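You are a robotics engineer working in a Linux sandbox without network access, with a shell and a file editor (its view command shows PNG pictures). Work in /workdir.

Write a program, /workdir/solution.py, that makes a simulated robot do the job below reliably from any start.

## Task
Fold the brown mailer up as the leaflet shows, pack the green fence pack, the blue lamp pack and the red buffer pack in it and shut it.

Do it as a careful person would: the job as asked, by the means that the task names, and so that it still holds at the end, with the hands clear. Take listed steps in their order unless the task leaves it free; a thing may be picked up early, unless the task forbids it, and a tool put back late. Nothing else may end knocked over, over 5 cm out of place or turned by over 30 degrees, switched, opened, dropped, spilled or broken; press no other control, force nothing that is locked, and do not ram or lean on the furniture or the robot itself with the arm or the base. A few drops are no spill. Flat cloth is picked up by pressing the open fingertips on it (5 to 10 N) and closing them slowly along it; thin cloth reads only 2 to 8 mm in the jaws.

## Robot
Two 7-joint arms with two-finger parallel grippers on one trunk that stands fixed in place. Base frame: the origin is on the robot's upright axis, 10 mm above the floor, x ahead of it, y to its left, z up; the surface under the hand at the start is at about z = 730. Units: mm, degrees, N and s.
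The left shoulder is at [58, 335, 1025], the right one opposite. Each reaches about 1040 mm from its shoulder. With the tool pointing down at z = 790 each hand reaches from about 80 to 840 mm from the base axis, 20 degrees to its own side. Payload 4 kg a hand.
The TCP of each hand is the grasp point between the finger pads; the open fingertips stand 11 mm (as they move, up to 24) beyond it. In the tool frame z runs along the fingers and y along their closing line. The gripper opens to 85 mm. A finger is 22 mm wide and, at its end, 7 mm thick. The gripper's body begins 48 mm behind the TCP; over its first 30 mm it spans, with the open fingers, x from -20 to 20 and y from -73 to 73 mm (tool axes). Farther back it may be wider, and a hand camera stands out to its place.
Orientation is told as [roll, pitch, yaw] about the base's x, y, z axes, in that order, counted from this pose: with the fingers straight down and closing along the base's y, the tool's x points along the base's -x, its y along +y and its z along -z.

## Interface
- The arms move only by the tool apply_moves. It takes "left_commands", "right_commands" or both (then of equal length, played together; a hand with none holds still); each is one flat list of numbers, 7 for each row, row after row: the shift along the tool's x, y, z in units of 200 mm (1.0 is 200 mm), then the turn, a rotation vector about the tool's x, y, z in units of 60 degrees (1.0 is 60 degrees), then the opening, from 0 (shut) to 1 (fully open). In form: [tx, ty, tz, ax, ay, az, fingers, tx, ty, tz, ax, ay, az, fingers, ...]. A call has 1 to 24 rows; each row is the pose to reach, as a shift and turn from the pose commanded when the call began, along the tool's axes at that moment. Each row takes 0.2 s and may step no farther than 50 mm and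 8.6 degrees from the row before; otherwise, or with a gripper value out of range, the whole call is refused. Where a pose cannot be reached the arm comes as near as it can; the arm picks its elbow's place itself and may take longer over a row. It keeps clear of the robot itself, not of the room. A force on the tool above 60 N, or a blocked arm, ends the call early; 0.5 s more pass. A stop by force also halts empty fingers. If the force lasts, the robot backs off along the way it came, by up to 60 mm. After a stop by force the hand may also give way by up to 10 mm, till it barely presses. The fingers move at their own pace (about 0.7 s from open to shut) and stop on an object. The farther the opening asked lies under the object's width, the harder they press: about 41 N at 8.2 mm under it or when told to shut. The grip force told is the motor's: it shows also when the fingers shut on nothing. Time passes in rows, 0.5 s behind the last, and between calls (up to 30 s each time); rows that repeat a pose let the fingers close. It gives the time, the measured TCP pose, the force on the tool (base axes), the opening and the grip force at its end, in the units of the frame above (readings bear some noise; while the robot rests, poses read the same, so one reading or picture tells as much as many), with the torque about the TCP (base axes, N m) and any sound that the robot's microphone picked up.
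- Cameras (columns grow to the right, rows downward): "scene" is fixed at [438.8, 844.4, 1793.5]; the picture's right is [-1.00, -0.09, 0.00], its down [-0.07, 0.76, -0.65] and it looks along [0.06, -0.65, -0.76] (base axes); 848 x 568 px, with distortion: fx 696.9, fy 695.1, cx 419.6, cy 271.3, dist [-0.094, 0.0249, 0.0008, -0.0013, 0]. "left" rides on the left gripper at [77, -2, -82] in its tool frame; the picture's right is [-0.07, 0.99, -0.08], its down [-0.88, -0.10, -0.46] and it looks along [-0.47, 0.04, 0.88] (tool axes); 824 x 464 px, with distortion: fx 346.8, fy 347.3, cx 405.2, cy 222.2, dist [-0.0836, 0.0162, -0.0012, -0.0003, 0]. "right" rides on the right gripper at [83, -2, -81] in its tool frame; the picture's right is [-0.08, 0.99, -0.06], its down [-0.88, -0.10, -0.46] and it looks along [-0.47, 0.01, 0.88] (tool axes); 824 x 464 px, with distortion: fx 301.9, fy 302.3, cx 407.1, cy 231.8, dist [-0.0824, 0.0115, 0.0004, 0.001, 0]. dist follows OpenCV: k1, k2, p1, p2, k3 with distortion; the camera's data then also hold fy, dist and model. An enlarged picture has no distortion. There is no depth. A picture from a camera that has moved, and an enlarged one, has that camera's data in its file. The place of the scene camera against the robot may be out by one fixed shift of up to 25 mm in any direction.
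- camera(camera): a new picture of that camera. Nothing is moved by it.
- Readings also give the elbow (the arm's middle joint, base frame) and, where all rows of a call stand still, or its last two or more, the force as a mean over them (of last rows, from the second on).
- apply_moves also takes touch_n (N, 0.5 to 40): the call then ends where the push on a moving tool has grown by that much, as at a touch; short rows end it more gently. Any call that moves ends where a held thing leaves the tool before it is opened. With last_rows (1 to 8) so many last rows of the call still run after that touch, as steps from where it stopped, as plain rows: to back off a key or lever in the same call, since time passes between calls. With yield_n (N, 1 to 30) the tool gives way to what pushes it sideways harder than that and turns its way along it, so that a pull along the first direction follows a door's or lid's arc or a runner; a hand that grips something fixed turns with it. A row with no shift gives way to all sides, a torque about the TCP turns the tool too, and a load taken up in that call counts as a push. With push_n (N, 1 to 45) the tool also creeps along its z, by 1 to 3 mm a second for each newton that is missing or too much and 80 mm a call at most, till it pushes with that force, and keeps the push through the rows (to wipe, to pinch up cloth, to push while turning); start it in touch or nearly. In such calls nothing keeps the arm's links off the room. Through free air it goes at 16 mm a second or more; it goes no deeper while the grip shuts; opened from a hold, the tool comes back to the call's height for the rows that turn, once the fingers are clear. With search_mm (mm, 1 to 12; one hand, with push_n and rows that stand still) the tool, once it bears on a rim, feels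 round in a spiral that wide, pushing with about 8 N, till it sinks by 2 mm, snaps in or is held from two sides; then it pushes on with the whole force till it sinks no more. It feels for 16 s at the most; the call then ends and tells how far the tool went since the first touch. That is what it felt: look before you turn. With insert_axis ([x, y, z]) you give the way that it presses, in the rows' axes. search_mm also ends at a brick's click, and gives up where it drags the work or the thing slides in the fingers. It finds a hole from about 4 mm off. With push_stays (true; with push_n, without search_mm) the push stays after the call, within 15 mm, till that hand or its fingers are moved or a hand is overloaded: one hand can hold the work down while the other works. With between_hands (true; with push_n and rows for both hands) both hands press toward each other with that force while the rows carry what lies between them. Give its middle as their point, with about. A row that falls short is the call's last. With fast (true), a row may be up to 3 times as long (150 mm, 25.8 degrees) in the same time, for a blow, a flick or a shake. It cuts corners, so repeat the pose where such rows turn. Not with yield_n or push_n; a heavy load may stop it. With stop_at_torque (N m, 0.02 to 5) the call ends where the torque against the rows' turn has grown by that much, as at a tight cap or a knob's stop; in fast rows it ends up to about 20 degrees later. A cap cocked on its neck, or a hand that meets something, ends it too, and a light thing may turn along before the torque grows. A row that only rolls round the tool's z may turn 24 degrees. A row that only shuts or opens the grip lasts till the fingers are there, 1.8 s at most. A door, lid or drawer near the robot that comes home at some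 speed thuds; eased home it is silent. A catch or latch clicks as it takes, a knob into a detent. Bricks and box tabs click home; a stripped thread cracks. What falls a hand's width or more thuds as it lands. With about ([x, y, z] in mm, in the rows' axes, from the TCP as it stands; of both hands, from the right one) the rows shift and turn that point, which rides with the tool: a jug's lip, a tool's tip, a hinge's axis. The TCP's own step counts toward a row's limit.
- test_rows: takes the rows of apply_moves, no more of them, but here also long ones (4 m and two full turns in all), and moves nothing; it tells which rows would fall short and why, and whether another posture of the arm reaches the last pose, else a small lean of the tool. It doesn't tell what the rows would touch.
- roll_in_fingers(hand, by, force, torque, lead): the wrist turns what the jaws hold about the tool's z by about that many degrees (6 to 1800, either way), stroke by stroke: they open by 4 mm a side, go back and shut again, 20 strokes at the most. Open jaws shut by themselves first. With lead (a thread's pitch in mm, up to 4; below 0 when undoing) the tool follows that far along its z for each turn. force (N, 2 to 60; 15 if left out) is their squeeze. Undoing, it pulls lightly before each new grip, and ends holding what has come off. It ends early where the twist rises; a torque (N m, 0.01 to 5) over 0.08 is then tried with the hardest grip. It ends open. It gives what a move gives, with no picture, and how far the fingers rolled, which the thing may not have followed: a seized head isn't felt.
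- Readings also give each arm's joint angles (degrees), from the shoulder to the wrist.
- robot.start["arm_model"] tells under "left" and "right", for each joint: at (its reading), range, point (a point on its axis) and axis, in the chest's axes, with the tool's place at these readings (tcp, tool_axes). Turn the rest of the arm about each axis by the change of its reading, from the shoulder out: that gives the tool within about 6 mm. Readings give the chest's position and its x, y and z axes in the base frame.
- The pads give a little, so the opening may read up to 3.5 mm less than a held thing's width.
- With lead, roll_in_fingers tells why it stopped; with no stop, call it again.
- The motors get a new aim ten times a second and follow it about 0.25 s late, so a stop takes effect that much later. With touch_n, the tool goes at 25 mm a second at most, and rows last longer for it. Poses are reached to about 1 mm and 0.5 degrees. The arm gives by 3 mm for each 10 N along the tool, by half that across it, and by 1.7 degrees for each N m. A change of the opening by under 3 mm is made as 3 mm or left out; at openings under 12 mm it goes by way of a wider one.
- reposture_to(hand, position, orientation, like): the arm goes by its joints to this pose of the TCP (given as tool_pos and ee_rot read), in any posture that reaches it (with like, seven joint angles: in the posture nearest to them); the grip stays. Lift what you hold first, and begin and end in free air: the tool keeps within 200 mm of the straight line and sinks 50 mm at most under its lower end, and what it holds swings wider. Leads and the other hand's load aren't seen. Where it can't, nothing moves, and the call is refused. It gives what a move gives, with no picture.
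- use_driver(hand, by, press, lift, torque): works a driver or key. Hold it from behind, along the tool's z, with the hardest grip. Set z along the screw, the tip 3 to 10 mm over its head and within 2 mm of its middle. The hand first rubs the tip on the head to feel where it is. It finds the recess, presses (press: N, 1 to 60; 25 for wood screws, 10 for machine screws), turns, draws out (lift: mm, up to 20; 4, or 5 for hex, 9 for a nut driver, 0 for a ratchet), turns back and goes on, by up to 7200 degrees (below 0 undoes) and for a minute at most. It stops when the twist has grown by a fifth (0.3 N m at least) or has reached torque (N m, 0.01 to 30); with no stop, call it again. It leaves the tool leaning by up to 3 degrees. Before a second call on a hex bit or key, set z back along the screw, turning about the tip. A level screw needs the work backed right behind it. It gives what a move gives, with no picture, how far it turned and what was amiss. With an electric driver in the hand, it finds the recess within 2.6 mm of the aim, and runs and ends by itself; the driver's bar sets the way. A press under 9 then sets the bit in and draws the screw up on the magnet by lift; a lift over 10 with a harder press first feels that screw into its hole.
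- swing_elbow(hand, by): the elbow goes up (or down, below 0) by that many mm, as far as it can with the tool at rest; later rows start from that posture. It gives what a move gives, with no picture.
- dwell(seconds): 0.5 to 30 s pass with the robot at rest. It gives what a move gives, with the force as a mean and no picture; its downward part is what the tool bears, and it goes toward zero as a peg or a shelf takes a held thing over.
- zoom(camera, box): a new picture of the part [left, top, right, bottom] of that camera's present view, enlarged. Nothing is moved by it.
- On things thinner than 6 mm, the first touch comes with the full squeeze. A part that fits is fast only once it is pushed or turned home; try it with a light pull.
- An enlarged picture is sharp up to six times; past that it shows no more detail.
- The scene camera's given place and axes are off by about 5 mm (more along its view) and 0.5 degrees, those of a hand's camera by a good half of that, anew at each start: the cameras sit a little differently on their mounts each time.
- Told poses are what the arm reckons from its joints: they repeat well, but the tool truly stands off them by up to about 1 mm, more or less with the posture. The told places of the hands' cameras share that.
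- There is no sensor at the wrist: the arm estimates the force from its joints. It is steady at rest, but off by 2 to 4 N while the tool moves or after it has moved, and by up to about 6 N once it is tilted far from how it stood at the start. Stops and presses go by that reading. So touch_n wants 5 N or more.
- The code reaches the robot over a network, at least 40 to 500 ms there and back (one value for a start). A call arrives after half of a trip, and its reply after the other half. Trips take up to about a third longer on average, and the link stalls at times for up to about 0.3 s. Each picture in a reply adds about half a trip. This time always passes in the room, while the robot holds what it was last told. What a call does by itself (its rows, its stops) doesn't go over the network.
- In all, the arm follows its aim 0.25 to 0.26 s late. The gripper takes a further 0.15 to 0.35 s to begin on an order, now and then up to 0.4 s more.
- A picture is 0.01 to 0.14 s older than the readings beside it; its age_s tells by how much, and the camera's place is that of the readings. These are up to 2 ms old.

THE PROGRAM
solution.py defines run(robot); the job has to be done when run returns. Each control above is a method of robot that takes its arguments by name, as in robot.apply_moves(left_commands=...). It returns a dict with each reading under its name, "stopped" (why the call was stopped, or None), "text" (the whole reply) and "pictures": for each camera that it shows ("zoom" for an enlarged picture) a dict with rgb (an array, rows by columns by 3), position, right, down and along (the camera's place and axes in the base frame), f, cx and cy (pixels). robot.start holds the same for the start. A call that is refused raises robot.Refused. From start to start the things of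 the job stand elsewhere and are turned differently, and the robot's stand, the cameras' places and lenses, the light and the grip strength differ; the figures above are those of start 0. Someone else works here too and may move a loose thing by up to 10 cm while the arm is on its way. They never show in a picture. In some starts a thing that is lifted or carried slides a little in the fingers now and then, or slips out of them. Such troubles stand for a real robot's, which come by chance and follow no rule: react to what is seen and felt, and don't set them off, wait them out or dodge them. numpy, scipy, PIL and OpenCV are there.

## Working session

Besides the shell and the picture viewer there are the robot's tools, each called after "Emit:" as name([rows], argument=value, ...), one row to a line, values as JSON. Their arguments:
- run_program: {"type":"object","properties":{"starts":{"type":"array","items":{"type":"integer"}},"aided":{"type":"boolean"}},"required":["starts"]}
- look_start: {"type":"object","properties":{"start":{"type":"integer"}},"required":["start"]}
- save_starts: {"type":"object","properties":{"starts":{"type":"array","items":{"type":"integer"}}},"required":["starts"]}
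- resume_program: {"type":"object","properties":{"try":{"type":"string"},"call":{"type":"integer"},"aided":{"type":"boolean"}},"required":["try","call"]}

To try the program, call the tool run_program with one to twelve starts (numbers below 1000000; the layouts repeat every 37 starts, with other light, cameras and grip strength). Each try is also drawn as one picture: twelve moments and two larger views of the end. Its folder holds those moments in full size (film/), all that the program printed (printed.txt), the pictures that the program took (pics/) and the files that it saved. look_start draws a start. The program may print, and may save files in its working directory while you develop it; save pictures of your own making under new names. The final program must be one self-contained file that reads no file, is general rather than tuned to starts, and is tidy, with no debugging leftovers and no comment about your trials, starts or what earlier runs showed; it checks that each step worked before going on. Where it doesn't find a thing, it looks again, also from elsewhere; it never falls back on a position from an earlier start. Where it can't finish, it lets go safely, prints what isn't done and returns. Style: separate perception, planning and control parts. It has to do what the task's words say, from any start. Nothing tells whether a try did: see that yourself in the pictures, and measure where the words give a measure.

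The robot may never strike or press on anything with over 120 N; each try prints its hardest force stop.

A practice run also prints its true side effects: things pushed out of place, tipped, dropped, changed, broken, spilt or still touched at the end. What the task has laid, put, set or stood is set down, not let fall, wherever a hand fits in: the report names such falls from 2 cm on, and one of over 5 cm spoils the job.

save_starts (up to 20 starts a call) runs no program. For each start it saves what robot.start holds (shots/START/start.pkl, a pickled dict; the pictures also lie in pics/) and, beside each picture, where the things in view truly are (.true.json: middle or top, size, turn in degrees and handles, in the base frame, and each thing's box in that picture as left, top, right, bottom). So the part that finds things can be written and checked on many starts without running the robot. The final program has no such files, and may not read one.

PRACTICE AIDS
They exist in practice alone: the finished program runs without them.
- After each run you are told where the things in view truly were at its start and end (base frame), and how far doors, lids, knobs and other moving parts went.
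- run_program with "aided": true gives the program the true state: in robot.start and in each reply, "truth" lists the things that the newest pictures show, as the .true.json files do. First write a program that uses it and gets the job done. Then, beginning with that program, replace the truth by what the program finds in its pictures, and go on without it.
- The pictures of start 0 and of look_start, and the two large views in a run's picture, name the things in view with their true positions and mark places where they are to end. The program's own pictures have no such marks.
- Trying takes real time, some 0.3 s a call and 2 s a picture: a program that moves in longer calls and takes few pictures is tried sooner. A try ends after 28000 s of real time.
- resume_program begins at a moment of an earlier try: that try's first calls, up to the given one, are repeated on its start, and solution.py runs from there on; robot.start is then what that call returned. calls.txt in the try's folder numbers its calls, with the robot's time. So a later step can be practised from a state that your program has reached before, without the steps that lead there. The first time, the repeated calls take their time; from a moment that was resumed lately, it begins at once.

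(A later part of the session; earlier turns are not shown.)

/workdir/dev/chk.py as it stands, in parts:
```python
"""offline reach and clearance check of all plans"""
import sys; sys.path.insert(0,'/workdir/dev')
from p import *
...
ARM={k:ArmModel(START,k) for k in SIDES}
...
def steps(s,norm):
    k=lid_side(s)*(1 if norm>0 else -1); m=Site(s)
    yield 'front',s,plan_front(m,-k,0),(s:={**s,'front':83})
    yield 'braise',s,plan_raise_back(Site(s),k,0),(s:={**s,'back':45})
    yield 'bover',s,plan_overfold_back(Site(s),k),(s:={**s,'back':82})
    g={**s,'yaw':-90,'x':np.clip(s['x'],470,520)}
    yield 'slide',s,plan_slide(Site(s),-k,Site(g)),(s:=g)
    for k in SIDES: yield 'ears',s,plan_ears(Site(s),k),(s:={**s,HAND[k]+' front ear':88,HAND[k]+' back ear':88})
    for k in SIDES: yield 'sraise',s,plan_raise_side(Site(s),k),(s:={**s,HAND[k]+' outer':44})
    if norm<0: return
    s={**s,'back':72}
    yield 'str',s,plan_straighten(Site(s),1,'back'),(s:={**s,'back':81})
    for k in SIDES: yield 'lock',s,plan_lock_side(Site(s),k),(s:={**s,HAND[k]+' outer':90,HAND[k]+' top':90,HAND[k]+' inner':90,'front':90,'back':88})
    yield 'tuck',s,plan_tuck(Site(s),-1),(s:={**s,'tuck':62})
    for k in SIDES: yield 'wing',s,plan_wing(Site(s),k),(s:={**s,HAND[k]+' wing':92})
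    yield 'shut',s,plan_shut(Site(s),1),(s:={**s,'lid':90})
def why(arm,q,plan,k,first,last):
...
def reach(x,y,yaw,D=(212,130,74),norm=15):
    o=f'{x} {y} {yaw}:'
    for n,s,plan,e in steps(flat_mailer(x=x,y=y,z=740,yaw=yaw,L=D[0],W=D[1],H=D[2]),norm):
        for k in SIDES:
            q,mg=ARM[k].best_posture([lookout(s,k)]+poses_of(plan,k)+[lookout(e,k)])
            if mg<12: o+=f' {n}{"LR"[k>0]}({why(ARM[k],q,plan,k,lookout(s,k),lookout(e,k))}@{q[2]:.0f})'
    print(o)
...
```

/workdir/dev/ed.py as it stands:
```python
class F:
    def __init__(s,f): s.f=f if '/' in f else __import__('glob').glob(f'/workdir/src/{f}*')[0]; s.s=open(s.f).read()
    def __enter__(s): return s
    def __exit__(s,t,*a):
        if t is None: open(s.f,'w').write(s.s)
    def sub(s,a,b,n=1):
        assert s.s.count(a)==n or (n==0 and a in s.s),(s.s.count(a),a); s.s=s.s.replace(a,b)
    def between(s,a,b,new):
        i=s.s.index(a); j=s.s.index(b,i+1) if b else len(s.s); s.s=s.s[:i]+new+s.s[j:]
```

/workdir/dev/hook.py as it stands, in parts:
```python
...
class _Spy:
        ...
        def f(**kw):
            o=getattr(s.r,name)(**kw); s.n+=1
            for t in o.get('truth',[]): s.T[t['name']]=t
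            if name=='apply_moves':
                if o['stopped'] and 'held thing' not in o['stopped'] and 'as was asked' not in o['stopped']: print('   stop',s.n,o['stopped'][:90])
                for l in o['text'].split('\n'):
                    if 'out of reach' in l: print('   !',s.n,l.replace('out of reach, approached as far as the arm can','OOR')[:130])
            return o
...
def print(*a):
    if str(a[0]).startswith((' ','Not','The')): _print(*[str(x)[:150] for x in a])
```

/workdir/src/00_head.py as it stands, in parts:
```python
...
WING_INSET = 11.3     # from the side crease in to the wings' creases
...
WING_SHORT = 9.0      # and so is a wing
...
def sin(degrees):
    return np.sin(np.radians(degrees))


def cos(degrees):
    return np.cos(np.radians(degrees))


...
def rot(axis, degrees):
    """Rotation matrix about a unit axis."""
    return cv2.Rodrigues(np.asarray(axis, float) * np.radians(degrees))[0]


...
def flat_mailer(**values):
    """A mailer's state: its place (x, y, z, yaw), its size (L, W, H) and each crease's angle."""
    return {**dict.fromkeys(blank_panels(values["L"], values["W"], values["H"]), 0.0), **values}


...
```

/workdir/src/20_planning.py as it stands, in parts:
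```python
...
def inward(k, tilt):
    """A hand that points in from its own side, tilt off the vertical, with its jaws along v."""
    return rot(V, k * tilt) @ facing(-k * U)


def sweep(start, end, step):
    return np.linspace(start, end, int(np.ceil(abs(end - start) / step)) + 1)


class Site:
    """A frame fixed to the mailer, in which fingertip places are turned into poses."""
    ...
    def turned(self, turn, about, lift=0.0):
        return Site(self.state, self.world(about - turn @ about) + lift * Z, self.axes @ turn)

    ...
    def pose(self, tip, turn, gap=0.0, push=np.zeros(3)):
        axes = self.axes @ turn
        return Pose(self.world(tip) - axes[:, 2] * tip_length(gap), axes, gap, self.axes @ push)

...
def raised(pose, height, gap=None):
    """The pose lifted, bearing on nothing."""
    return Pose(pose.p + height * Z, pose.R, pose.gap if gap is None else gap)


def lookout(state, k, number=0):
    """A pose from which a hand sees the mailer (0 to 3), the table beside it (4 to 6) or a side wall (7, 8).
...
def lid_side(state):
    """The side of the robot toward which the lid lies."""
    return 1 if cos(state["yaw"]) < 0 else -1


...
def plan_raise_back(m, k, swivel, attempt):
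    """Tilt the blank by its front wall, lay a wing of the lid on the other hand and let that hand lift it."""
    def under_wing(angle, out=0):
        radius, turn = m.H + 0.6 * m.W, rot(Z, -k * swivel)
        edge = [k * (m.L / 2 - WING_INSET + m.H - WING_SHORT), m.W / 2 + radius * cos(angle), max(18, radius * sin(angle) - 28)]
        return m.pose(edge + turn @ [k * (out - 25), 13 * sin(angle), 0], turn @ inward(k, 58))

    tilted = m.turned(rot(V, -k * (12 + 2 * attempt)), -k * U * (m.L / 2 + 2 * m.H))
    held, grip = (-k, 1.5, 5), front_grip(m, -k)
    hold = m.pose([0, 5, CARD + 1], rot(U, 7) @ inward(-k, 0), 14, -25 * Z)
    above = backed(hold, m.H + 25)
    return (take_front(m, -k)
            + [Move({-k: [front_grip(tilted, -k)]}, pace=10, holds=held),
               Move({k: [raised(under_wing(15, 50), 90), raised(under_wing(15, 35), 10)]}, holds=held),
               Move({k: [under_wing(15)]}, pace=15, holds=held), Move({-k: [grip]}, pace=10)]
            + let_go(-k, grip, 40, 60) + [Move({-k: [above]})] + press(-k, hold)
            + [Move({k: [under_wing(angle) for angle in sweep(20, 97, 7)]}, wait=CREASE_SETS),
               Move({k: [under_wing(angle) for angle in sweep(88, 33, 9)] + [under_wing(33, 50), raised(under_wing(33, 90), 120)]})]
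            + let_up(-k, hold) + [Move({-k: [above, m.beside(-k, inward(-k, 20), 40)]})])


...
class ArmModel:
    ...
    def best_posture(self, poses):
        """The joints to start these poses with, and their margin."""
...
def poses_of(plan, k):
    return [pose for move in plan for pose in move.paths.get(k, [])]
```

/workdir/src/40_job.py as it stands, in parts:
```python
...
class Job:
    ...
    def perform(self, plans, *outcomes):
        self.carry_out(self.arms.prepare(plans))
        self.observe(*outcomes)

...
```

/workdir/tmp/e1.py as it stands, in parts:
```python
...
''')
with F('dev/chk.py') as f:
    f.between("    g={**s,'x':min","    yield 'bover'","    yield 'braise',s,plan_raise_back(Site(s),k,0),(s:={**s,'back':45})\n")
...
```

Emit:
run_program(starts=[2,10,0,7], aided=true)

```text
start 2: the program ran to its end; ended at 299 s after 140 calls; force stops 0; side effects: none; picture: runs/054_start2/film.png
truly, at the start (base frame, mm): brown mailer middle [591.0, -9.0, 739.0], turned -62.0 degrees; green fence pack middle [460.0, 345.0, 747.0], turned -69.0 degrees; brown mailer inside top [595.0, -6.0, 741.0], turned -62.0 degrees; blue lamp pack middle [565.0, -351.0, 746.0], turned 95.0 degrees; red buffer pack middle [542.0, 359.0, 745.0], turned 111.0 degrees; brown mailer left inner wall middle [478.0, 200.0, 739.0], turned to 0.0 degrees (shut 90.0, open 0.0); brown mailer left wall top middle [498.0, 163.0, 739.0], turned to 0.0 degrees (shut 90.0, open 0.0); brown mailer front wall middle [498.0, -59.0, 739.0], turned to 0.0 degrees (shut 90.0, open 0.0); brown mailer left outer wall middle [518.0, 125.0, 739.0], turned to 0.0 degrees (shut 90.0, open 0.0); brown mailer right front ear middle [565.0, -181.0, 739.0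], turned to -0.0 degrees (shut 90.0, open 0.0); brown mailer left back ear middle [616.0, 164.0, 739.0], turned to 0.0 degrees (shut 90.0, open 0.0); brown mailer left front ear middle [433.0, 64.0, 739.0], turned to -0.0 degrees (shut 90.0, open 0.0); blue plug middle [575.0, 417.0, 744.0], turned 108.0 degrees; brown mailer right outer wall middle [663.0, -142.0, 739.0], turned to 0.0 degrees (shut 90.0, open 0.0); brown mailer left lid wing middle [713.0, 207.0, 739.0], turned to 0.0 degrees (shut 90.0, open 0.0); brown mailer right wall top middle [683.0, -180.0, 739.0], turned to 0.0 degrees (shut 90.0, open 0.0)
truly, at the end (base frame, mm): brown mailer middle [584.0, -21.0, 740.0], turned -64.0 degrees; green fence pack middle [460.0, 345.0, 747.0], turned -69.0 degrees; brown mailer inside top [588.0, -19.0, 742.0], turned -64.0 degrees; blue lamp pack middle [565.0, -351.0, 746.0], turned 95.0 degrees; red buffer pack middle [542.0, 359.0, 745.0], turned 111.0 degrees; brown mailer right front ear middle [578.0, -179.0, 778.0], turned to -3.7 degrees (shut 90.0, open 0.0); brown mailer left back ear middle [616.0, 150.0, 739.0], turned to -0.0 degrees (shut 90.0, open 0.0); brown mailer right inner wall middle [688.0, -233.0, 742.0], turned to 1.2 degrees (shut 90.0, open 0.0); brown mailer right wall top middle [670.0, -195.0, 741.0], turned to 1.1 degrees (shut 90.0, open 0.0); brown mailer left lid wing middle [716.0, 188.0, 750.0], turned to 20.1 degrees (shut 90.0, open 0.0); brown mailer right outer wall middle [651.0, -157.0, 740.0], turned to 0.1 degrees (shut 90.0, open 0.0); brown mailer left wall top middle [498.0, 154.0, 740.0], turned to -0.0 degrees (shut 90.0, open 0.0); brown mailer left inner wall middle [480.0, 191.0, 740.0], turned to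 -0.0 degrees (shut 90.0, open 0.0); brown mailer left outer wall middle [517.0, 115.0, 740.0], turned to 0.0 degrees (shut 90.0, open 0.0); brown mailer left front ear middle [455.0, 71.0, 778.0], turned to -3.6 degrees (shut 90.0, open 0.0); brown mailer front wall middle [518.0, -53.0, 780.0], turned to 79.2 degrees (shut 90.0, open 0.0)
truly, parts that move: brown mailer left inner wall turns from 90 (shut) to 0 (open) degrees: 0 at the start, 0 to 0 on the way, -0 at the end; brown mailer left wall top turns from 90 (shut) to 0 (open) degrees: 0 at the start, 0 to 0 on the way, -0 at the end; brown mailer front wall turns from 90 (shut) to 0 (open) degrees: 0 at the start, 0 to 142.5 on the way, 79.2 at the end; brown mailer left outer wall turns from 90 (shut) to 0 (open) degrees: 0 at the start, 0 to 0.2 on the way, 0 at the end; brown mailer right front ear turns from 90 (shut) to 0 (open) degrees: -0 at the start, -15.8 to -0 on the way, -3.7 at the end; brown mailer left back ear turns from 90 (shut) to 0 (open) degrees: 0 at the start, 0 to 0 on the way, -0 at the end; brown mailer left front ear turns from 90 (shut) to 0 (open) degrees: -0 at the start, -15.8 to -0 on the way, -3.6 at the end; brown mailer right outer wall turns from 90 (shut) to 0 (open) degrees: 0 at the start, 0 to 4 on the way, 0.1 at the end
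x=588 y=-9 yaw=-61 L=225 W=134 H=79 [-2.6 -0.5 -2.5  0.6 -0.2  1. ]
 1a@43 F=84 x=592(-2) ; 2a@68 B~2 lid~-3 lw=19(-19) x=591(-3) ; 2b@92 B~1 lid~-2 lw=19(-19) ; 2c@116 B~1 lid~-2 lw=20(-20) ; 2d@140 B~1 lid~-2 lw=20(-20) ;Not done: lift the back wall, fold the back wall up, square the mailer up, fold the left ears in, fold the right ears in, lift the left wall, lift the

start 10: the program ran to its end; ended at 315 s after 141 calls; force stops 0; side effects: none; picture: runs/054_start10/film.png
truly, at the start (base frame, mm): brown mailer middle [469.0, -114.0, 743.0], turned -95.0 degrees; green fence pack middle [470.0, 225.0, 751.0], turned -106.0 degrees; brown mailer inside top [473.0, -114.0, 745.0], turned -95.0 degrees; blue lamp pack middle [583.0, 239.0, 750.0], turned -86.0 degrees; red buffer pack middle [343.0, -458.0, 750.0], turned -130.0 degrees; brown mailer left inner wall middle [490.0, 112.0, 743.0], turned to 0.0 degrees (shut 90.0, open 0.0); brown mailer left wall top middle [486.0, 72.0, 743.0], turned to 0.0 degrees (shut 90.0, open 0.0); brown mailer left outer wall middle [483.0, 31.0, 743.0], turned to 0.0 degrees (shut 90.0, open 0.0); brown mailer left back ear middle [579.0, 9.0, 743.0], turned to 0.0 degrees (shut 90.0, open 0.0); brown mailer left front ear middle [384.0, 27.0, 743.0], turned to -0.0 degrees (shut 90.0, open 0.0); brown mailer left lid wing middle [677.0, -8.0, 743.0], turned to 0.0 degrees (shut 90.0, open 0.0); brown mailer right outer wall middle [456.0, -258.0, 743.0], turned to 0.0 degrees (shut 90.0, open 0.0); brown mailer right wall top middle [452.0, -299.0, 743.0], turned to 0.0 degrees (shut 90.0, open 0.0); brown mailer right inner wall middle [448.0, -339.0, 743.0], turned to 0.0 degrees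 (shut 90.0, open 0.0); brown mailer right back ear middle [555.0, -254.0, 743.0], turned to 0.0 degrees (shut 90.0, open 0.0); brown mailer right front ear middle [360.0, -236.0, 743.0], turned to -0.0 degrees (shut 90.0, open 0.0)
truly, at the end (base frame, mm): brown mailer middle [469.0, -109.0, 745.0], turned -95.0 degrees; green fence pack middle [470.0, 225.0, 751.0], turned -106.0 degrees; brown mailer inside top [474.0, -109.0, 746.0], turned -95.0 degrees; blue lamp pack middle [583.0, 239.0, 750.0], turned -86.0 degrees; red buffer pack middle [343.0, -458.0, 750.0], turned -130.0 degrees; brown mailer left front ear middle [410.0, 29.0, 781.0], turned to -5.3 degrees (shut 90.0, open 0.0); brown mailer left inner wall middle [489.0, 117.0, 747.0], turned to 1.1 degrees (shut 90.0, open 0.0); brown mailer left wall top middle [486.0, 77.0, 745.0], turned to 1.1 degrees (shut 90.0, open 0.0); brown mailer right inner wall middle [450.0, -334.0, 745.0], turned to -0.0 degrees (shut 90.0, open 0.0); brown mailer right front ear middle [387.0, -234.0, 781.0], turned to -5.3 degrees (shut 90.0, open 0.0); brown mailer right wall top middle [453.0, -294.0, 745.0], turned to -0.0 degrees (shut 90.0, open 0.0); brown mailer left outer wall middle [482.0, 36.0, 745.0], turned to 0.2 degrees (shut 90.0, open 0.0); brown mailer right outer wall middle [457.0, -253.0, 745.0], turned to 0.1 degrees (shut 90.0, open 0.0); brown mailer right back ear middle [556.0, -249.0, 744.0], turned to -0.0 degrees (shut 90.0, open 0.0); brown mailer left back ear middle [579.0, 15.0, 744.0], turned to 1.3 degrees (shut 90.0, open 0.0); brown mailer right lid wing middle [655.0, -247.0, 755.0], turned to 23.6 degrees (shut 90.0, open 0.0)
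truly, parts that move: brown mailer left inner wall turns from 90 (shut) to 0 (open) degrees: 0 at the start, 0 to 1.2 on the way, 1.1 at the end; brown mailer left wall top turns from 90 (shut) to 0 (open) degrees: 0 at the start, 0 to 1.9 on the way, 1.1 at the end; brown mailer left outer wall turns from 90 (shut) to 0 (open) degrees: 0 at the start, 0 to 4.3 on the way, 0.2 at the end; brown mailer left back ear turns from 90 (shut) to 0 (open) degrees: 0 at the start, 0 to 1.3 on the way, 1.3 at the end; brown mailer left front ear turns from 90 (shut) to 0 (open) degrees: -0 at the start, -16.8 to -0 on the way, -5.3 at the end; brown mailer left lid wing turns from 90 (shut) to 0 (open) degrees: 0 at the start, 0 to 0 on the way, 0 at the end; brown mailer right outer wall turns from 90 (shut) to 0 (open) degrees: 0 at the start, 0 to 0.5 on the way, 0.1 at the end; brown mailer right wall top turns from 90 (shut) to 0 (open) degrees: 0 at the start, 0 to 0 on the way, -0 at the end
x=470 y=-114 yaw=-95 L=215 W=124 H=75 [ 0.6  0.1  0.4 -0.4  0.4 -0. ]
 1a@42 F=85 ; 2a@67 B~2 lid~-2 ; 2b@92 F=83 B~2 lid~-2 rw=23(-23) ; 2c@116 B~2 lid~-2 rw=23(-23) ; 2d@141 B~2 lid~-2 rw=24(-24) ;Not done: lift the back wall, fold the back wall up, square the mailer up, fold the left ears in, fold the right ears in, lift the left wall, lift the

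start 0: the program ran to its end; ended at 295 s after 163 calls; force stops 1, the hardest at 65 N; side effects: none; picture: runs/054_start0/film.png
truly, at the start (base frame, mm): brown mailer middle [479.0, -8.0, 731.0], turned -121.0 degrees; green fence pack middle [364.0, -362.0, 738.0], turned 77.0 degrees; brown mailer inside top [482.0, -10.0, 733.0], turned -121.0 degrees; blue lamp pack middle [425.0, 328.0, 738.0], turned -78.0 degrees; red buffer pack middle [541.0, 294.0, 738.0], turned 77.0 degrees; brown mailer left front ear middle [459.0, 160.0, 731.0], turned to -0.0 degrees (shut 90.0, open 0.0); brown mailer left inner wall middle [594.0, 188.0, 731.0], turned to 0.0 degrees (shut 90.0, open 0.0); brown mailer left wall top middle [574.0, 153.0, 731.0], turned to 0.0 degrees (shut 90.0, open 0.0); brown mailer left outer wall middle [553.0, 118.0, 731.0], turned to 0.0 degrees (shut 90.0, open 0.0); blue plug middle [580.0, 383.0, 736.0], turned 47.0 degrees; brown mailer right back ear middle [498.0, -176.0, 731.0], turned to 0.0 degrees (shut 90.0, open 0.0); brown mailer right lid wing middle [592.0, -220.0, 731.0], turned to 0.0 degrees (shut 90.0, open 0.0); brown mailer right outer wall middle [404.0, -134.0, 731.0], turned to 0.0 degrees (shut 90.0, open 0.0); brown mailer right wall top middle [384.0, -169.0, 731.0], turned to 0.0 degrees (shut 90.0, open 0.0); brown mailer back wall middle [568.0, -61.0, 731.0], turned to -0.0 degrees (shut 90.0, open 0.0); brown mailer front wall middle [390.0, 45.0, 731.0], turned to 0.0 degrees (shut 90.0, open 0.0)
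truly, at the end (base frame, mm): brown mailer middle [526.0, -31.0, 733.0], turned -119.0 degrees; green fence pack middle [364.0, -362.0, 738.0], turned 77.0 degrees; brown mailer inside top [530.0, -33.0, 734.0], turned -119.0 degrees; blue lamp pack middle [425.0, 328.0, 738.0], turned -78.0 degrees; red buffer pack middle [541.0, 294.0, 738.0], turned 77.0 degrees; brown mailer left front ear middle [523.0, 125.0, 768.0], turned to -6.6 degrees (shut 90.0, open 0.0); brown mailer right lid wing middle [642.0, -239.0, 763.0], turned to 18.8 degrees (shut 90.0, open 0.0); brown mailer right back ear middle [549.0, -198.0, 738.0], turned to -0.0 degrees (shut 90.0, open 0.0); brown mailer left inner wall middle [637.0, 167.0, 735.0], turned to 1.2 degrees (shut 90.0, open 0.0); brown mailer left wall top middle [618.0, 132.0, 733.0], turned to 1.1 degrees (shut 90.0, open 0.0); brown mailer left outer wall middle [598.0, 96.0, 733.0], turned to 0.4 degrees (shut 90.0, open 0.0); brown mailer right wall top middle [434.0, -194.0, 733.0], turned to -0.0 degrees (shut 90.0, open 0.0); brown mailer right inner wall middle [414.0, -229.0, 733.0], turned to -0.0 degrees (shut 90.0, open 0.0); brown mailer right outer wall middle [454.0, -158.0, 733.0], turned to 0.3 degrees (shut 90.0, open 0.0); brown mailer front wall middle [460.0, 6.0, 770.0], turned to 73.3 degrees (shut 90.0, open 0.0); brown mailer right front ear middle [391.0, -109.0, 768.0], turned to -6.6 degrees (shut 90.0, open 0.0)
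truly, parts that move: brown mailer left front ear turns from 90 (shut) to 0 (open) degrees: -0 at the start, -18.2 to -0 on the way, -6.6 at the end; brown mailer left inner wall turns from 90 (shut) to 0 (open) degrees: 0 at the start, 0 to 1.2 on the way, 1.2 at the end; brown mailer left wall top turns from 90 (shut) to 0 (open) degrees: 0 at the start, 0 to 2.5 on the way, 1.1 at the end; brown mailer left outer wall turns from 90 (shut) to 0 (open) degrees: 0 at the start, 0 to 5.4 on the way, 0.4 at the end; brown mailer right back ear turns from 90 (shut) to 0 (open) degrees: 0 at the start, 0 to 0 on the way, -0 at the end; brown mailer right lid wing turns from 90 (shut) to 0 (open) degrees: 0 at the start, 0 to 25.4 on the way, 18.8 at the end; brown mailer right outer wall turns from 90 (shut) to 0 (open) degrees: 0 at the start, 0 to 0.5 on the way, 0.3 at the end; brown mailer right wall top turns from 90 (shut) to 0 (open) degrees: 0 at the start, 0 to 0 on the way, -0 at the end
x=478 y=-8 yaw=-120 L=216 W=132 H=76 [-0.6 -0.1  0.   0.5  0.5  0.3]
 1a@43 F=85 ; 2a@81 B~2 lid~-3 rw=18(-18) ;  interrupted: the mailer does not look as it should
 2b@118 F=76(+9) B~2 lid~-3 rw=19(-19) ;  interrupted: the mailer does not look as it should
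   stop 131 stopped in row 7 (left hand): the force on the tool passed its limit at 65 N (the readings
  interrupted: stopped in row 7 (left hand): the force on the tool passed its limit at 65 N (the readings are from after the stop); the commanded pose
 2c@137 F=80 B~10 lid~-1 rw=25(-25) ; 2d@163 F=73 B~10 lid~-2 rw=19(-19) ;Not done: lift the back wall, fold the back wall up, square the mailer up, fold the left ears in, fold the right ears in, lift the left wall, lift the

start 7: the program ran to its end; ended at 323 s after 142 calls; force stops 0; side effects: none; picture: runs/054_start7/film.png
truly, at the start (base frame, mm): brown mailer middle [537.0, 90.0, 745.0], turned -95.0 degrees; green fence pack middle [451.0, -294.0, 751.0], turned -107.0 degrees; brown mailer inside top [541.0, 90.0, 746.0], turned -95.0 degrees; blue lamp pack middle [543.0, 454.0, 751.0], turned -61.0 degrees; red buffer pack middle [421.0, 430.0, 751.0], turned -81.0 degrees; brown mailer right front ear middle [425.0, -33.0, 745.0], turned to -0.0 degrees (shut 90.0, open 0.0); brown mailer right outer wall middle [524.0, -56.0, 745.0], turned to 0.0 degrees (shut 90.0, open 0.0); brown mailer right wall top middle [521.0, -98.0, 745.0], turned to 0.0 degrees (shut 90.0, open 0.0); brown mailer right inner wall middle [517.0, -140.0, 745.0], turned to 0.0 degrees (shut 90.0, open 0.0); brown mailer front wall middle [435.0, 99.0, 745.0], turned to 0.0 degrees (shut 90.0, open 0.0); brown mailer right back ear middle [627.0, -51.0, 745.0], turned to 0.0 degrees (shut 90.0, open 0.0); brown mailer left inner wall middle [558.0, 320.0, 745.0], turned to 0.0 degrees (shut 90.0, open 0.0); blue plug middle [581.0, 496.0, 750.0], turned 66.0 degrees; brown mailer back wall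 middle [640.0, 81.0, 745.0], turned to -0.0 degrees (shut 90.0, open 0.0); brown mailer left wall top middle [554.0, 278.0, 745.0], turned to 0.0 degrees (shut 90.0, open 0.0); brown mailer left front ear middle [448.0, 231.0, 745.0], turned to -0.0 degrees (shut 90.0, open 0.0)
truly, at the end (base frame, mm): brown mailer middle [533.0, 95.0, 747.0], turned -94.0 degrees; green fence pack middle [451.0, -294.0, 751.0], turned -107.0 degrees; brown mailer inside top [538.0, 94.0, 748.0], turned -94.0 degrees; blue lamp pack middle [543.0, 454.0, 751.0], turned -61.0 degrees; red buffer pack middle [421.0, 430.0, 751.0], turned -81.0 degrees; brown mailer left front ear middle [470.0, 232.0, 785.0], turned to -6.7 degrees (shut 90.0, open 0.0); brown mailer left inner wall middle [551.0, 325.0, 749.0], turned to 1.2 degrees (shut 90.0, open 0.0); brown mailer left wall top middle [548.0, 283.0, 747.0], turned to 1.1 degrees (shut 90.0, open 0.0); brown mailer right inner wall middle [516.0, -135.0, 747.0], turned to -0.0 degrees (shut 90.0, open 0.0); brown mailer right front ear middle [450.0, -32.0, 785.0], turned to -6.7 degrees (shut 90.0, open 0.0); brown mailer right wall top middle [519.0, -94.0, 747.0], turned to -0.0 degrees (shut 90.0, open 0.0); brown mailer left outer wall middle [545.0, 241.0, 747.0], turned to 0.2 degrees (shut 90.0, open 0.0); brown mailer right outer wall middle [522.0, -51.0, 747.0], turned to 0.0 degrees (shut 90.0, open 0.0); brown mailer right back ear middle [624.0, -45.0, 745.0], turned to -0.0 degrees (shut 90.0, open 0.0); brown mailer left back ear middle [645.0, 219.0, 746.0], turned to 1.3 degrees (shut 90.0, open 0.0); blue plug middle [581.0, 496.0, 750.0], turned 66.0 degrees
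truly, parts that move: brown mailer right front ear turns from 90 (shut) to 0 (open) degrees: -0 at the start, -18.2 to -0 on the way, -6.7 at the end; brown mailer right outer wall turns from 90 (shut) to 0 (open) degrees: 0 at the start, 0 to 0.2 on the way, 0 at the end; brown mailer right wall top turns from 90 (shut) to 0 (open) degrees: 0 at the start, 0 to 0 on the way, -0 at the end; brown mailer right inner wall turns from 90 (shut) to 0 (open) degrees: 0 at the start, 0 to 0 on the way, -0 at the end; brown mailer front wall turns from 90 (shut) to 0 (open) degrees: 0 at the start, 0 to 143.3 on the way, 78.4 at the end; brown mailer right back ear turns from 90 (shut) to 0 (open) degrees: 0 at the start, 0 to 0 on the way, -0 at the end; brown mailer left inner wall turns from 90 (shut) to 0 (open) degrees: 0 at the start, 0 to 1.2 on the way, 1.2 at the end; brown mailer back wall turns from 90 (shut) to 0 (open) degrees: -0 at the start, -0 to 8.4 on the way, 2.6 at the end
x=537 y=90 yaw=-95 L=214 W=128 H=78 [-0.2  0.5 -0.7 -0.   0.3  0.7]
 1a@43 F=85 ; 2a@69 B~1 lid~-2 ; 2b@94 F=83 B~1 lid~-2 ; 2c@118 B~1 lid~-2 ; 2d@142 B~1 lid~-2 ;Not done: lift the back wall, fold the back wall up, square the mailer up, fold the left ears in, fold the right ears in, lift the left wall, lift the
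```

```bash
cd /workdir && for s in 2 10 7; do dev/t 054s$s 2 | sed -n '5,15p' | cut -c1-130; echo; done; dev/t 054s10 2 1| sed -n '7,15p' | cut -c1-130; dev/t 054s0 2| sed -n '5,22p' | cut -c1-130
```

```text
48  R[15,-72,97]g2.8f[1,-1,-3] F=79 x=591 y=-15 ro=2
49  L[-181,225,28]g0.0f[0,0,0] R[15,-71,98]g2.8f[-1,-2,-1]
50  L[-146,225,17]g0.0f[0,1,1] R[15,-71,98]g2.8f[-1,-2,-2]
51  L[-147,224,18]g0.0f[-1,0,0] R[0,-71,43]g3.2f[1,-2,-1] F=90 y=-11 lw=5 ro=0
52  L[-147,225,18]g0.0f[-1,0,0] R[0,-71,43]g3.2f[0,-1,-1]
53  L[-147,225,18]g0.0f[0,0,0] R[0,-72,44]g40.0f[1,-1,-2] F=84
54  L[-147,225,18]g0.0f[0,0,1] R[0,-78,103]g40.0f[0,-2,-1]
55  L[-147,225,18]g0.0f[-1,0,0] R[0,-8,106]g14.0f[0,0,-1]
56  L[-147,225,18]g0.0f[-1,0,0] R[0,5,15]g14.0f[-1,-1,-1]
57  L[-147,224,18]g0.0f[-1,0,-1] R[0,1,4]g17.2f[1,-7,30] lw=12 B=7 lid=3
58  L[-146,60,131]g0.0f[-1,0,1] R[0,1,4]g17.2f[0,-7,30] B=1

46  L[-14,-66,91]g2.8f[0,0,-2] F=79 y=-108 lo=2
47  L[-13,-65,91]g2.8f[-2,1,0] R[173,211,27]g0.0f[1,1,1] x=473
48  L[-13,-65,91]g2.8f[-2,1,0] R[138,210,16]g0.0f[1,1,0]
49  L[0,-66,39]g3.2f[-4,0,3] R[138,210,17]g0.0f[1,0,-1] F=91 y=-112 rw=5 lo=1
50  L[0,-66,39]g3.2f[-4,0,5] R[138,210,17]g0.0f[1,0,-1]
51  L[0,-66,39]g40.0f[-2,0,1] R[138,210,17]g0.0f[1,1,0] F=84
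52  L[0,-72,99]g40.0f[-1,1,-3] R[138,210,16]g0.0f[1,1,0]
53  L[0,-6,103]g14.0f[-2,-1,-2] R[138,210,17]g0.0f[0,0,0]
54  L[0,5,16]g14.0f[-3,0,-1] R[138,210,17]g0.0f[1,1,0]
55  L[0,2,1]g16.0f[-3,-3,27] R[138,210,17]g0.0f[1,1,-1] rw=14 B=8 lid=3
56  L[0,2,1]g16.0f[-3,-3,27] R[137,58,119]g0.0f[-2,1,1] B=3 rw=21

49  L[-15,-68,96]g2.9f[-1,-2,-2] F=79 y=96 lo=2
50  L[-15,-68,96]g2.9f[0,-1,0] R[175,217,28]g0.0f[-2,-1,1]
51  L[-15,-68,96]g2.9f[0,-2,0] R[140,216,18]g0.0f[-2,0,1]
52  L[0,-68,42]g3.2f[-1,0,0] R[141,217,18]g0.0f[-1,-1,1] F=91 y=92 rw=5 lo=0
53  L[0,-68,42]g3.2f[-1,0,0] R[140,217,18]g0.0f[-1,-1,0]
54  L[0,-68,43]g40.0f[0,0,-1] R[140,217,18]g0.0f[-2,0,1] F=85 x=537
55  L[1,-75,103]g40.0f[0,1,-1] R[140,217,18]g0.0f[-2,0,1]
56  L[1,-8,106]g14.1f[-2,-1,2] R[140,217,18]g0.0f[-2,-1,0]
57  L[0,6,16]g14.1f[0,-1,0] R[140,217,18]g0.0f[-2,0,0]
58  L[0,2,2]g16.3f[0,-4,26] R[140,216,18]g0.0f[-2,-1,-1] F=83 rw=14 B=8 lid=3
59  L[0,2,2]g16.3f[0,-3,25] R[140,58,126]g0.0f[-3,0,1] B=3

74  L[-17,-66,99]g2.8f[0,-2,-1] R[137,209,19]g0.0f[1,0,0]
75  L[0,-66,37]g2.8f[-3,-1,0] R[138,209,19]g0.0f[1,0,-1] F=82 y=-110 rw=29 lo=1
76  L[0,-66,38]g3.2f[-4,-1,0] R[138,209,19]g0.0f[1,0,-1]
77  L[0,-66,39]g40.0f[-4,-1,1] R[137,209,19]g0.0f[1,0,-1] rw=26
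78  L[0,-72,99]g40.0f[0,-1,-2] R[137,209,19]g0.0f[1,1,-1]
79  L[-1,-7,103]g14.0f[-1,-2,-1] R[137,209,19]g0.0f[1,1,0]
80  L[0,5,16]g14.0f[-2,-2,-2] R[137,209,19]g0.0f[1,0,0]
81  L[0,0,1]g16.0f[-1,-5,28] R[137,209,19]g0.0f[1,0,0]
82  L[0,0,1]g16.0f[-1,-5,28] R[136,56,121]g0.0f[-1,2,1] B=2 rw=23
49  L[-13,-71,91]g2.9f[-1,0,-2] F=79 x=482 y=-4 lo=3
50  L[-13,-71,91]g2.9f[0,0,-3] R[171,223,28]g0.0f[1,0,-1]
51  L[-13,-71,91]g2.9f[0,0,-3] R[139,208,18]g0.0f[1,0,-1]
52  L[0,-70,39]g3.2f[-2,1,2] R[139,208,18]g0.0f[1,0,-2] F=90 y=-7 rw=4 lo=1
53  L[-1,-70,39]g3.2f[-2,2,2] R[139,208,18]g0.0f[2,0,-2]
54  L[0,-71,40]g40.0f[-1,1,-1] R[139,208,18]g0.0f[1,0,-2] F=85 x=480
55  L[1,-79,100]g40.0f[0,1,-3] R[139,208,18]g0.0f[1,1,-1]
56  L[1,-7,103]g13.9f[-1,0,-2] R[139,208,18]g0.0f[1,1,-2]
57  L[0,6,16]g13.9f[-1,0,-1] R[139,208,18]g0.0f[0,1,-2]
58  L[0,1,2]g15.9f[-1,-4,25] R[139,208,18]g0.0f[0,1,-2] rw=12 B=9 lid=4
59  L[0,2,2]g15.9f[-1,-3,25] R[135,48,126]g0.0f[0,2,-2] B=11 rw=23
61  L[0,2,2]g15.9f[-1,-4,26] R[220,230,177]g0.0f[0,1,-3] rw=18
63  L[0,5,8]g13.9f[0,0,-2] R[219,230,177]g0.0f[0,2,-3]
64  L[0,5,28]g13.9f[1,1,-1] R[219,230,177]g0.0f[0,1,-3] F=83 x=482 lid=-2
65  L[-179,-154,215]g40.0f[-1,1,-2] R[219,230,177]g0.0f[0,0,-2]
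66 
69 
72 
```

```bash
cd /workdir
python3 - <<'E'
from PIL import Image
import glob
ims=[Image.open(sorted(glob.glob(f'shots/{s}/pics/*scene.png'))[0]).convert('RGB').crop((40,20,800,560)).resize((380,270),Image.LANCZOS) for s in (1,2,7,11,17,14,3,12,10)]
W=Image.new('RGB',(1140,810))
for i,m in enumerate(ims): W.paste(m,(i%3*380,i//3*270))
W.save('tmp/a.png')
E
```

```text
(no output)
```

View /workdir/tmp/a.png

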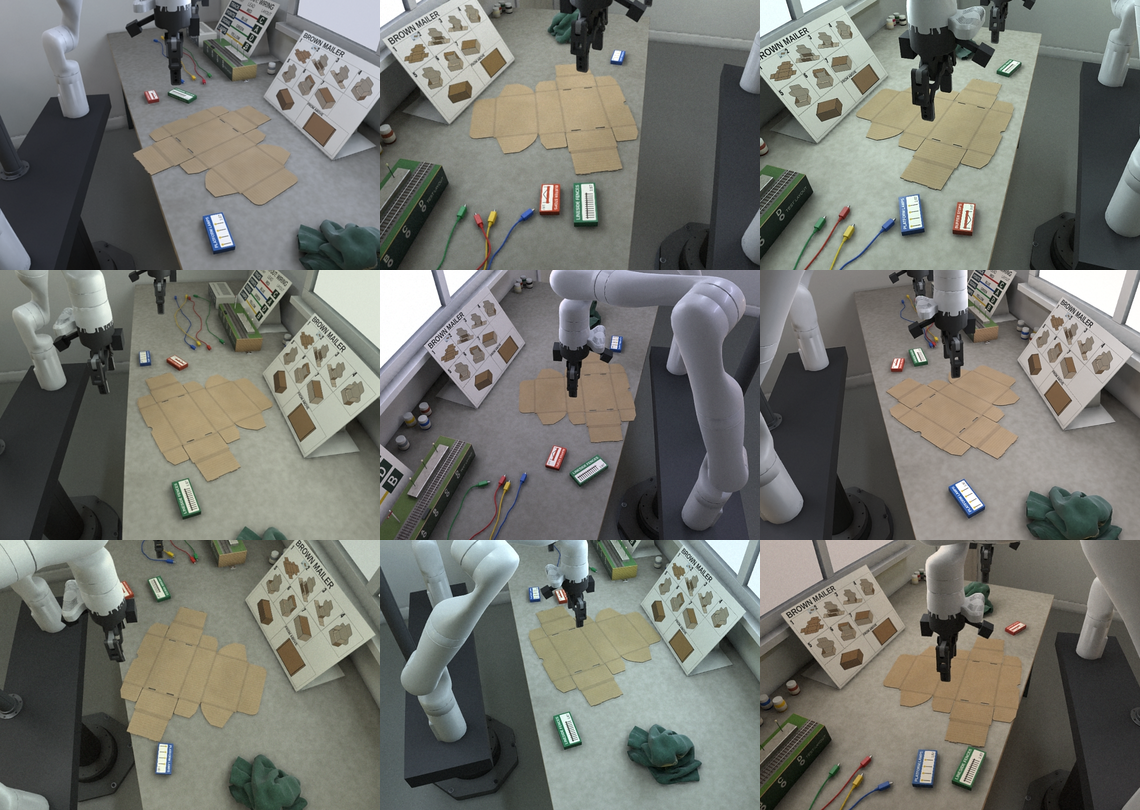

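```bash
cd /workdir && cat > tmp/e7.py <<'E'
import sys; sys.path.insert(0,'/workdir/dev')
from ed import F
with F('20') as f:
    f.between('    def under_wing','    held, grip','''    def under_wing(angle, out=0):
        # The fingers lie flat and reach far in, since a wing that is lifted by its edge folds instead of the wall.
        radius, turn = m.H + 0.6 * m.W, rot(Z, -k * np.interp(angle, [25, 60], [swivel, min(swivel, -10)]))
        edge = [k * (m.L / 2 - WING_INSET + m.H - WING_SHORT), m.W / 2 + radius * cos(angle), radius * sin(angle) - 11]
        return m.pose(edge + turn @ [k * (out - 46), 13 * sin(angle), 0], turn @ inward(k, 75))

    tilted = m.turned(rot(V, -k * (17 + attempt)), -k * U * (m.L / 2 + 2 * m.H))
''')
    f.sub('[raised(under_wing(15, 50), 90), raised(under_wing(15, 35), 10)]','[raised(under_wing(21, 65), 90), under_wing(21, 50)]')
    f.sub('[under_wing(15)]','[under_wing(21)]')
    f.sub('sweep(20, 97, 7)','sweep(25, 95, 7)')
    f.sub('[under_wing(33, 50), raised(under_wing(33, 90), 120)]','[under_wing(33, 65), raised(under_wing(33, 100), 120)]')
with F('dev/chk.py') as f: f.sub('plan_raise_back(Site(s),k,0)','plan_raise_back(Site(s),k,0,0)')
E
python3 tmp/e7.py; cat > tmp/r1.py <<'E'
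import sys; sys.path.insert(0,'/workdir/dev')
from chk import *
for x,y,yaw in ((547,126,-149),(591,-9,-62),(382,-165,-80),(518,-63,-53),(537,90,-95),(568,118,-67),(528,-101,-81),(479,-8,-121),(386,-65,-79),(590,0,-90),(380,150,-120),(380,-100,-130),(400,100,-55),(580,-150,-95),(590,150,-80)):
    s=flat_mailer(x=x,y=y,z=740,yaw=yaw,L=212,W=134,H=78,front=83); o=f'{x} {y} {yaw}'; t=time.time()
    for k in (lid_side(s),-lid_side(s)):
        for sw in (0,10,20,-15,-30):
            plan=plan_raise_back(Site(s),k,sw,0)
            for h in ((-k,k) if sw==0 else (k,)):
                q,mg=ARM[h].best_posture([lookout(s,h)]+poses_of(plan,h)+[lookout(s,h)]); o+=(' | hold' if h!=k else f' s{sw}:')+(why(ARM[h],q,plan,h,lookout(s,h),lookout(s,h)).split(':')[0].replace(' ','') if -30<mg<8 else '%.0f'%max(mg,-99))
    print(o)
E
python3 tmp/r1.py
```

```text
547 126 -149 | hold21 s0:-99 s10:-99 s20:-99 s-15:-5q4m14 s-30:1qzm4 | hold-7qem9 s0:-99 s10:-99 s20:-99 s-15:-99 s-30:-99
591 -9 -62 | hold25 s0:19 s10:9 s20:0qzm14 s-15:19 s-30:8 | hold22 s0:-99 s10:-99 s20:-99 s-15:-99 s-30:-99
382 -165 -80 | hold-7qmm3 s0:7qzm5 s10:-0qzm4 s20:2qzm13 s-15:18 s-30:19 | hold-10qmm0 s0:4qzm4 s10:15 s20:19 s-15:-99 s-30:-99
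518 -63 -53 | hold24 s0:0qzm4 s10:5qzm4 s20:-11qzm4 s-15:4qzm5 s-30:16 | hold11 s0:-99 s10:-99 s20:-99 s-15:-99 s-30:-99
537 90 -95 | hold23 s0:15 s10:20 s20:22 s-15:-99 s-30:-99 | hold18 s0:-99 s10:-99 s20:-65 s-15:-99 s-30:-99
568 118 -67 | hold19 s0:20 s10:23 s20:18 s-15:9 s-30:-99 | hold22 s0:-99 s10:-99 s20:-99 s-15:-99 s-30:-99
528 -101 -81 | hold23 s0:19 s10:22 s20:11 s-15:8 s-30:-99 | hold15 s0:-99 s10:-99 s20:-99 s-15:-99 s-30:-99
479 -8 -121 | hold24 s0:10 s10:-1qzm4 s20:2qzm4 s-15:16 s-30:20 | hold17 s0:-99 s10:-99 s20:-99 s-15:-99 s-30:-99
386 -65 -79 | hold13 s0:17 s10:8q7m13 s20:-0qzm4 s-15:18 s-30:17 | hold9 s0:13 s10:20 s20:20 s-15:-99 s-30:-99
590 0 -90 | hold21 s0:-99 s10:-99 s20:-84 s-15:-99 s-30:-99 | hold21 s0:-99 s10:-99 s20:-85 s-15:-99 s-30:-99
380 150 -120 | hold-10qmm3 s0:-4q4m13 s10:-4q4m14 s20:-31 s-15:-2qzm4 s-30:9 | hold-28qem15 s0:-99 s10:-99 s20:-4q6m13 s-15:-99 s-30:-99
380 -100 -130 | hold16 s0:-2q4m13 s10:-2q4m13 s20:-2q4m13 s-15:2q4m13 s-30:12 | hold-33 s0:-99 s10:-99 s20:-99 s-15:-99 s-30:-99
400 100 -55 | hold17 s0:6q4m13 s10:6qzm5 s20:-0qzm5 s-15:10 s-30:18 | hold1qmm0 s0:-99 s10:-99 s20:-99 s-15:-99 s-30:-99
580 -150 -95 | hold9 s0:-99 s10:-66 s20:-66 s-15:-99 s-30:-99 | hold24 s0:-99 s10:-99 s20:-99 s-15:-99 s-30:-99
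590 150 -80 | hold10 s0:-99 s10:10 s20:13 s-15:-99 s-30:-99 | hold24 s0:-99 s10:-99 s20:-99 s-15:-99 s-30:-99
```

```bash
cd /workdir && cat > tmp/e8.py <<'E'
import sys; sys.path.insert(0,'/workdir/dev')
from ed import F
with F('20') as f: f.sub('[25, 60], [swivel','[25, 72], [swivel')
with F('40') as f:
    f.between('        self.perform([plan_raise_back','    def fold_back','''        plans = [plan_raise_back(Site(self.state), hand, swivel, attempt)
                 for swivel in (0, -15, 12, -30, 22, 32) for hand in (k, -k)]
        self.perform(plans, {"back": 45, "lid": 1, "left wing": 1, "right wing": 1})

''')
E
python3 tmp/e8.py; dev/mk
```

```text
(no output)
```

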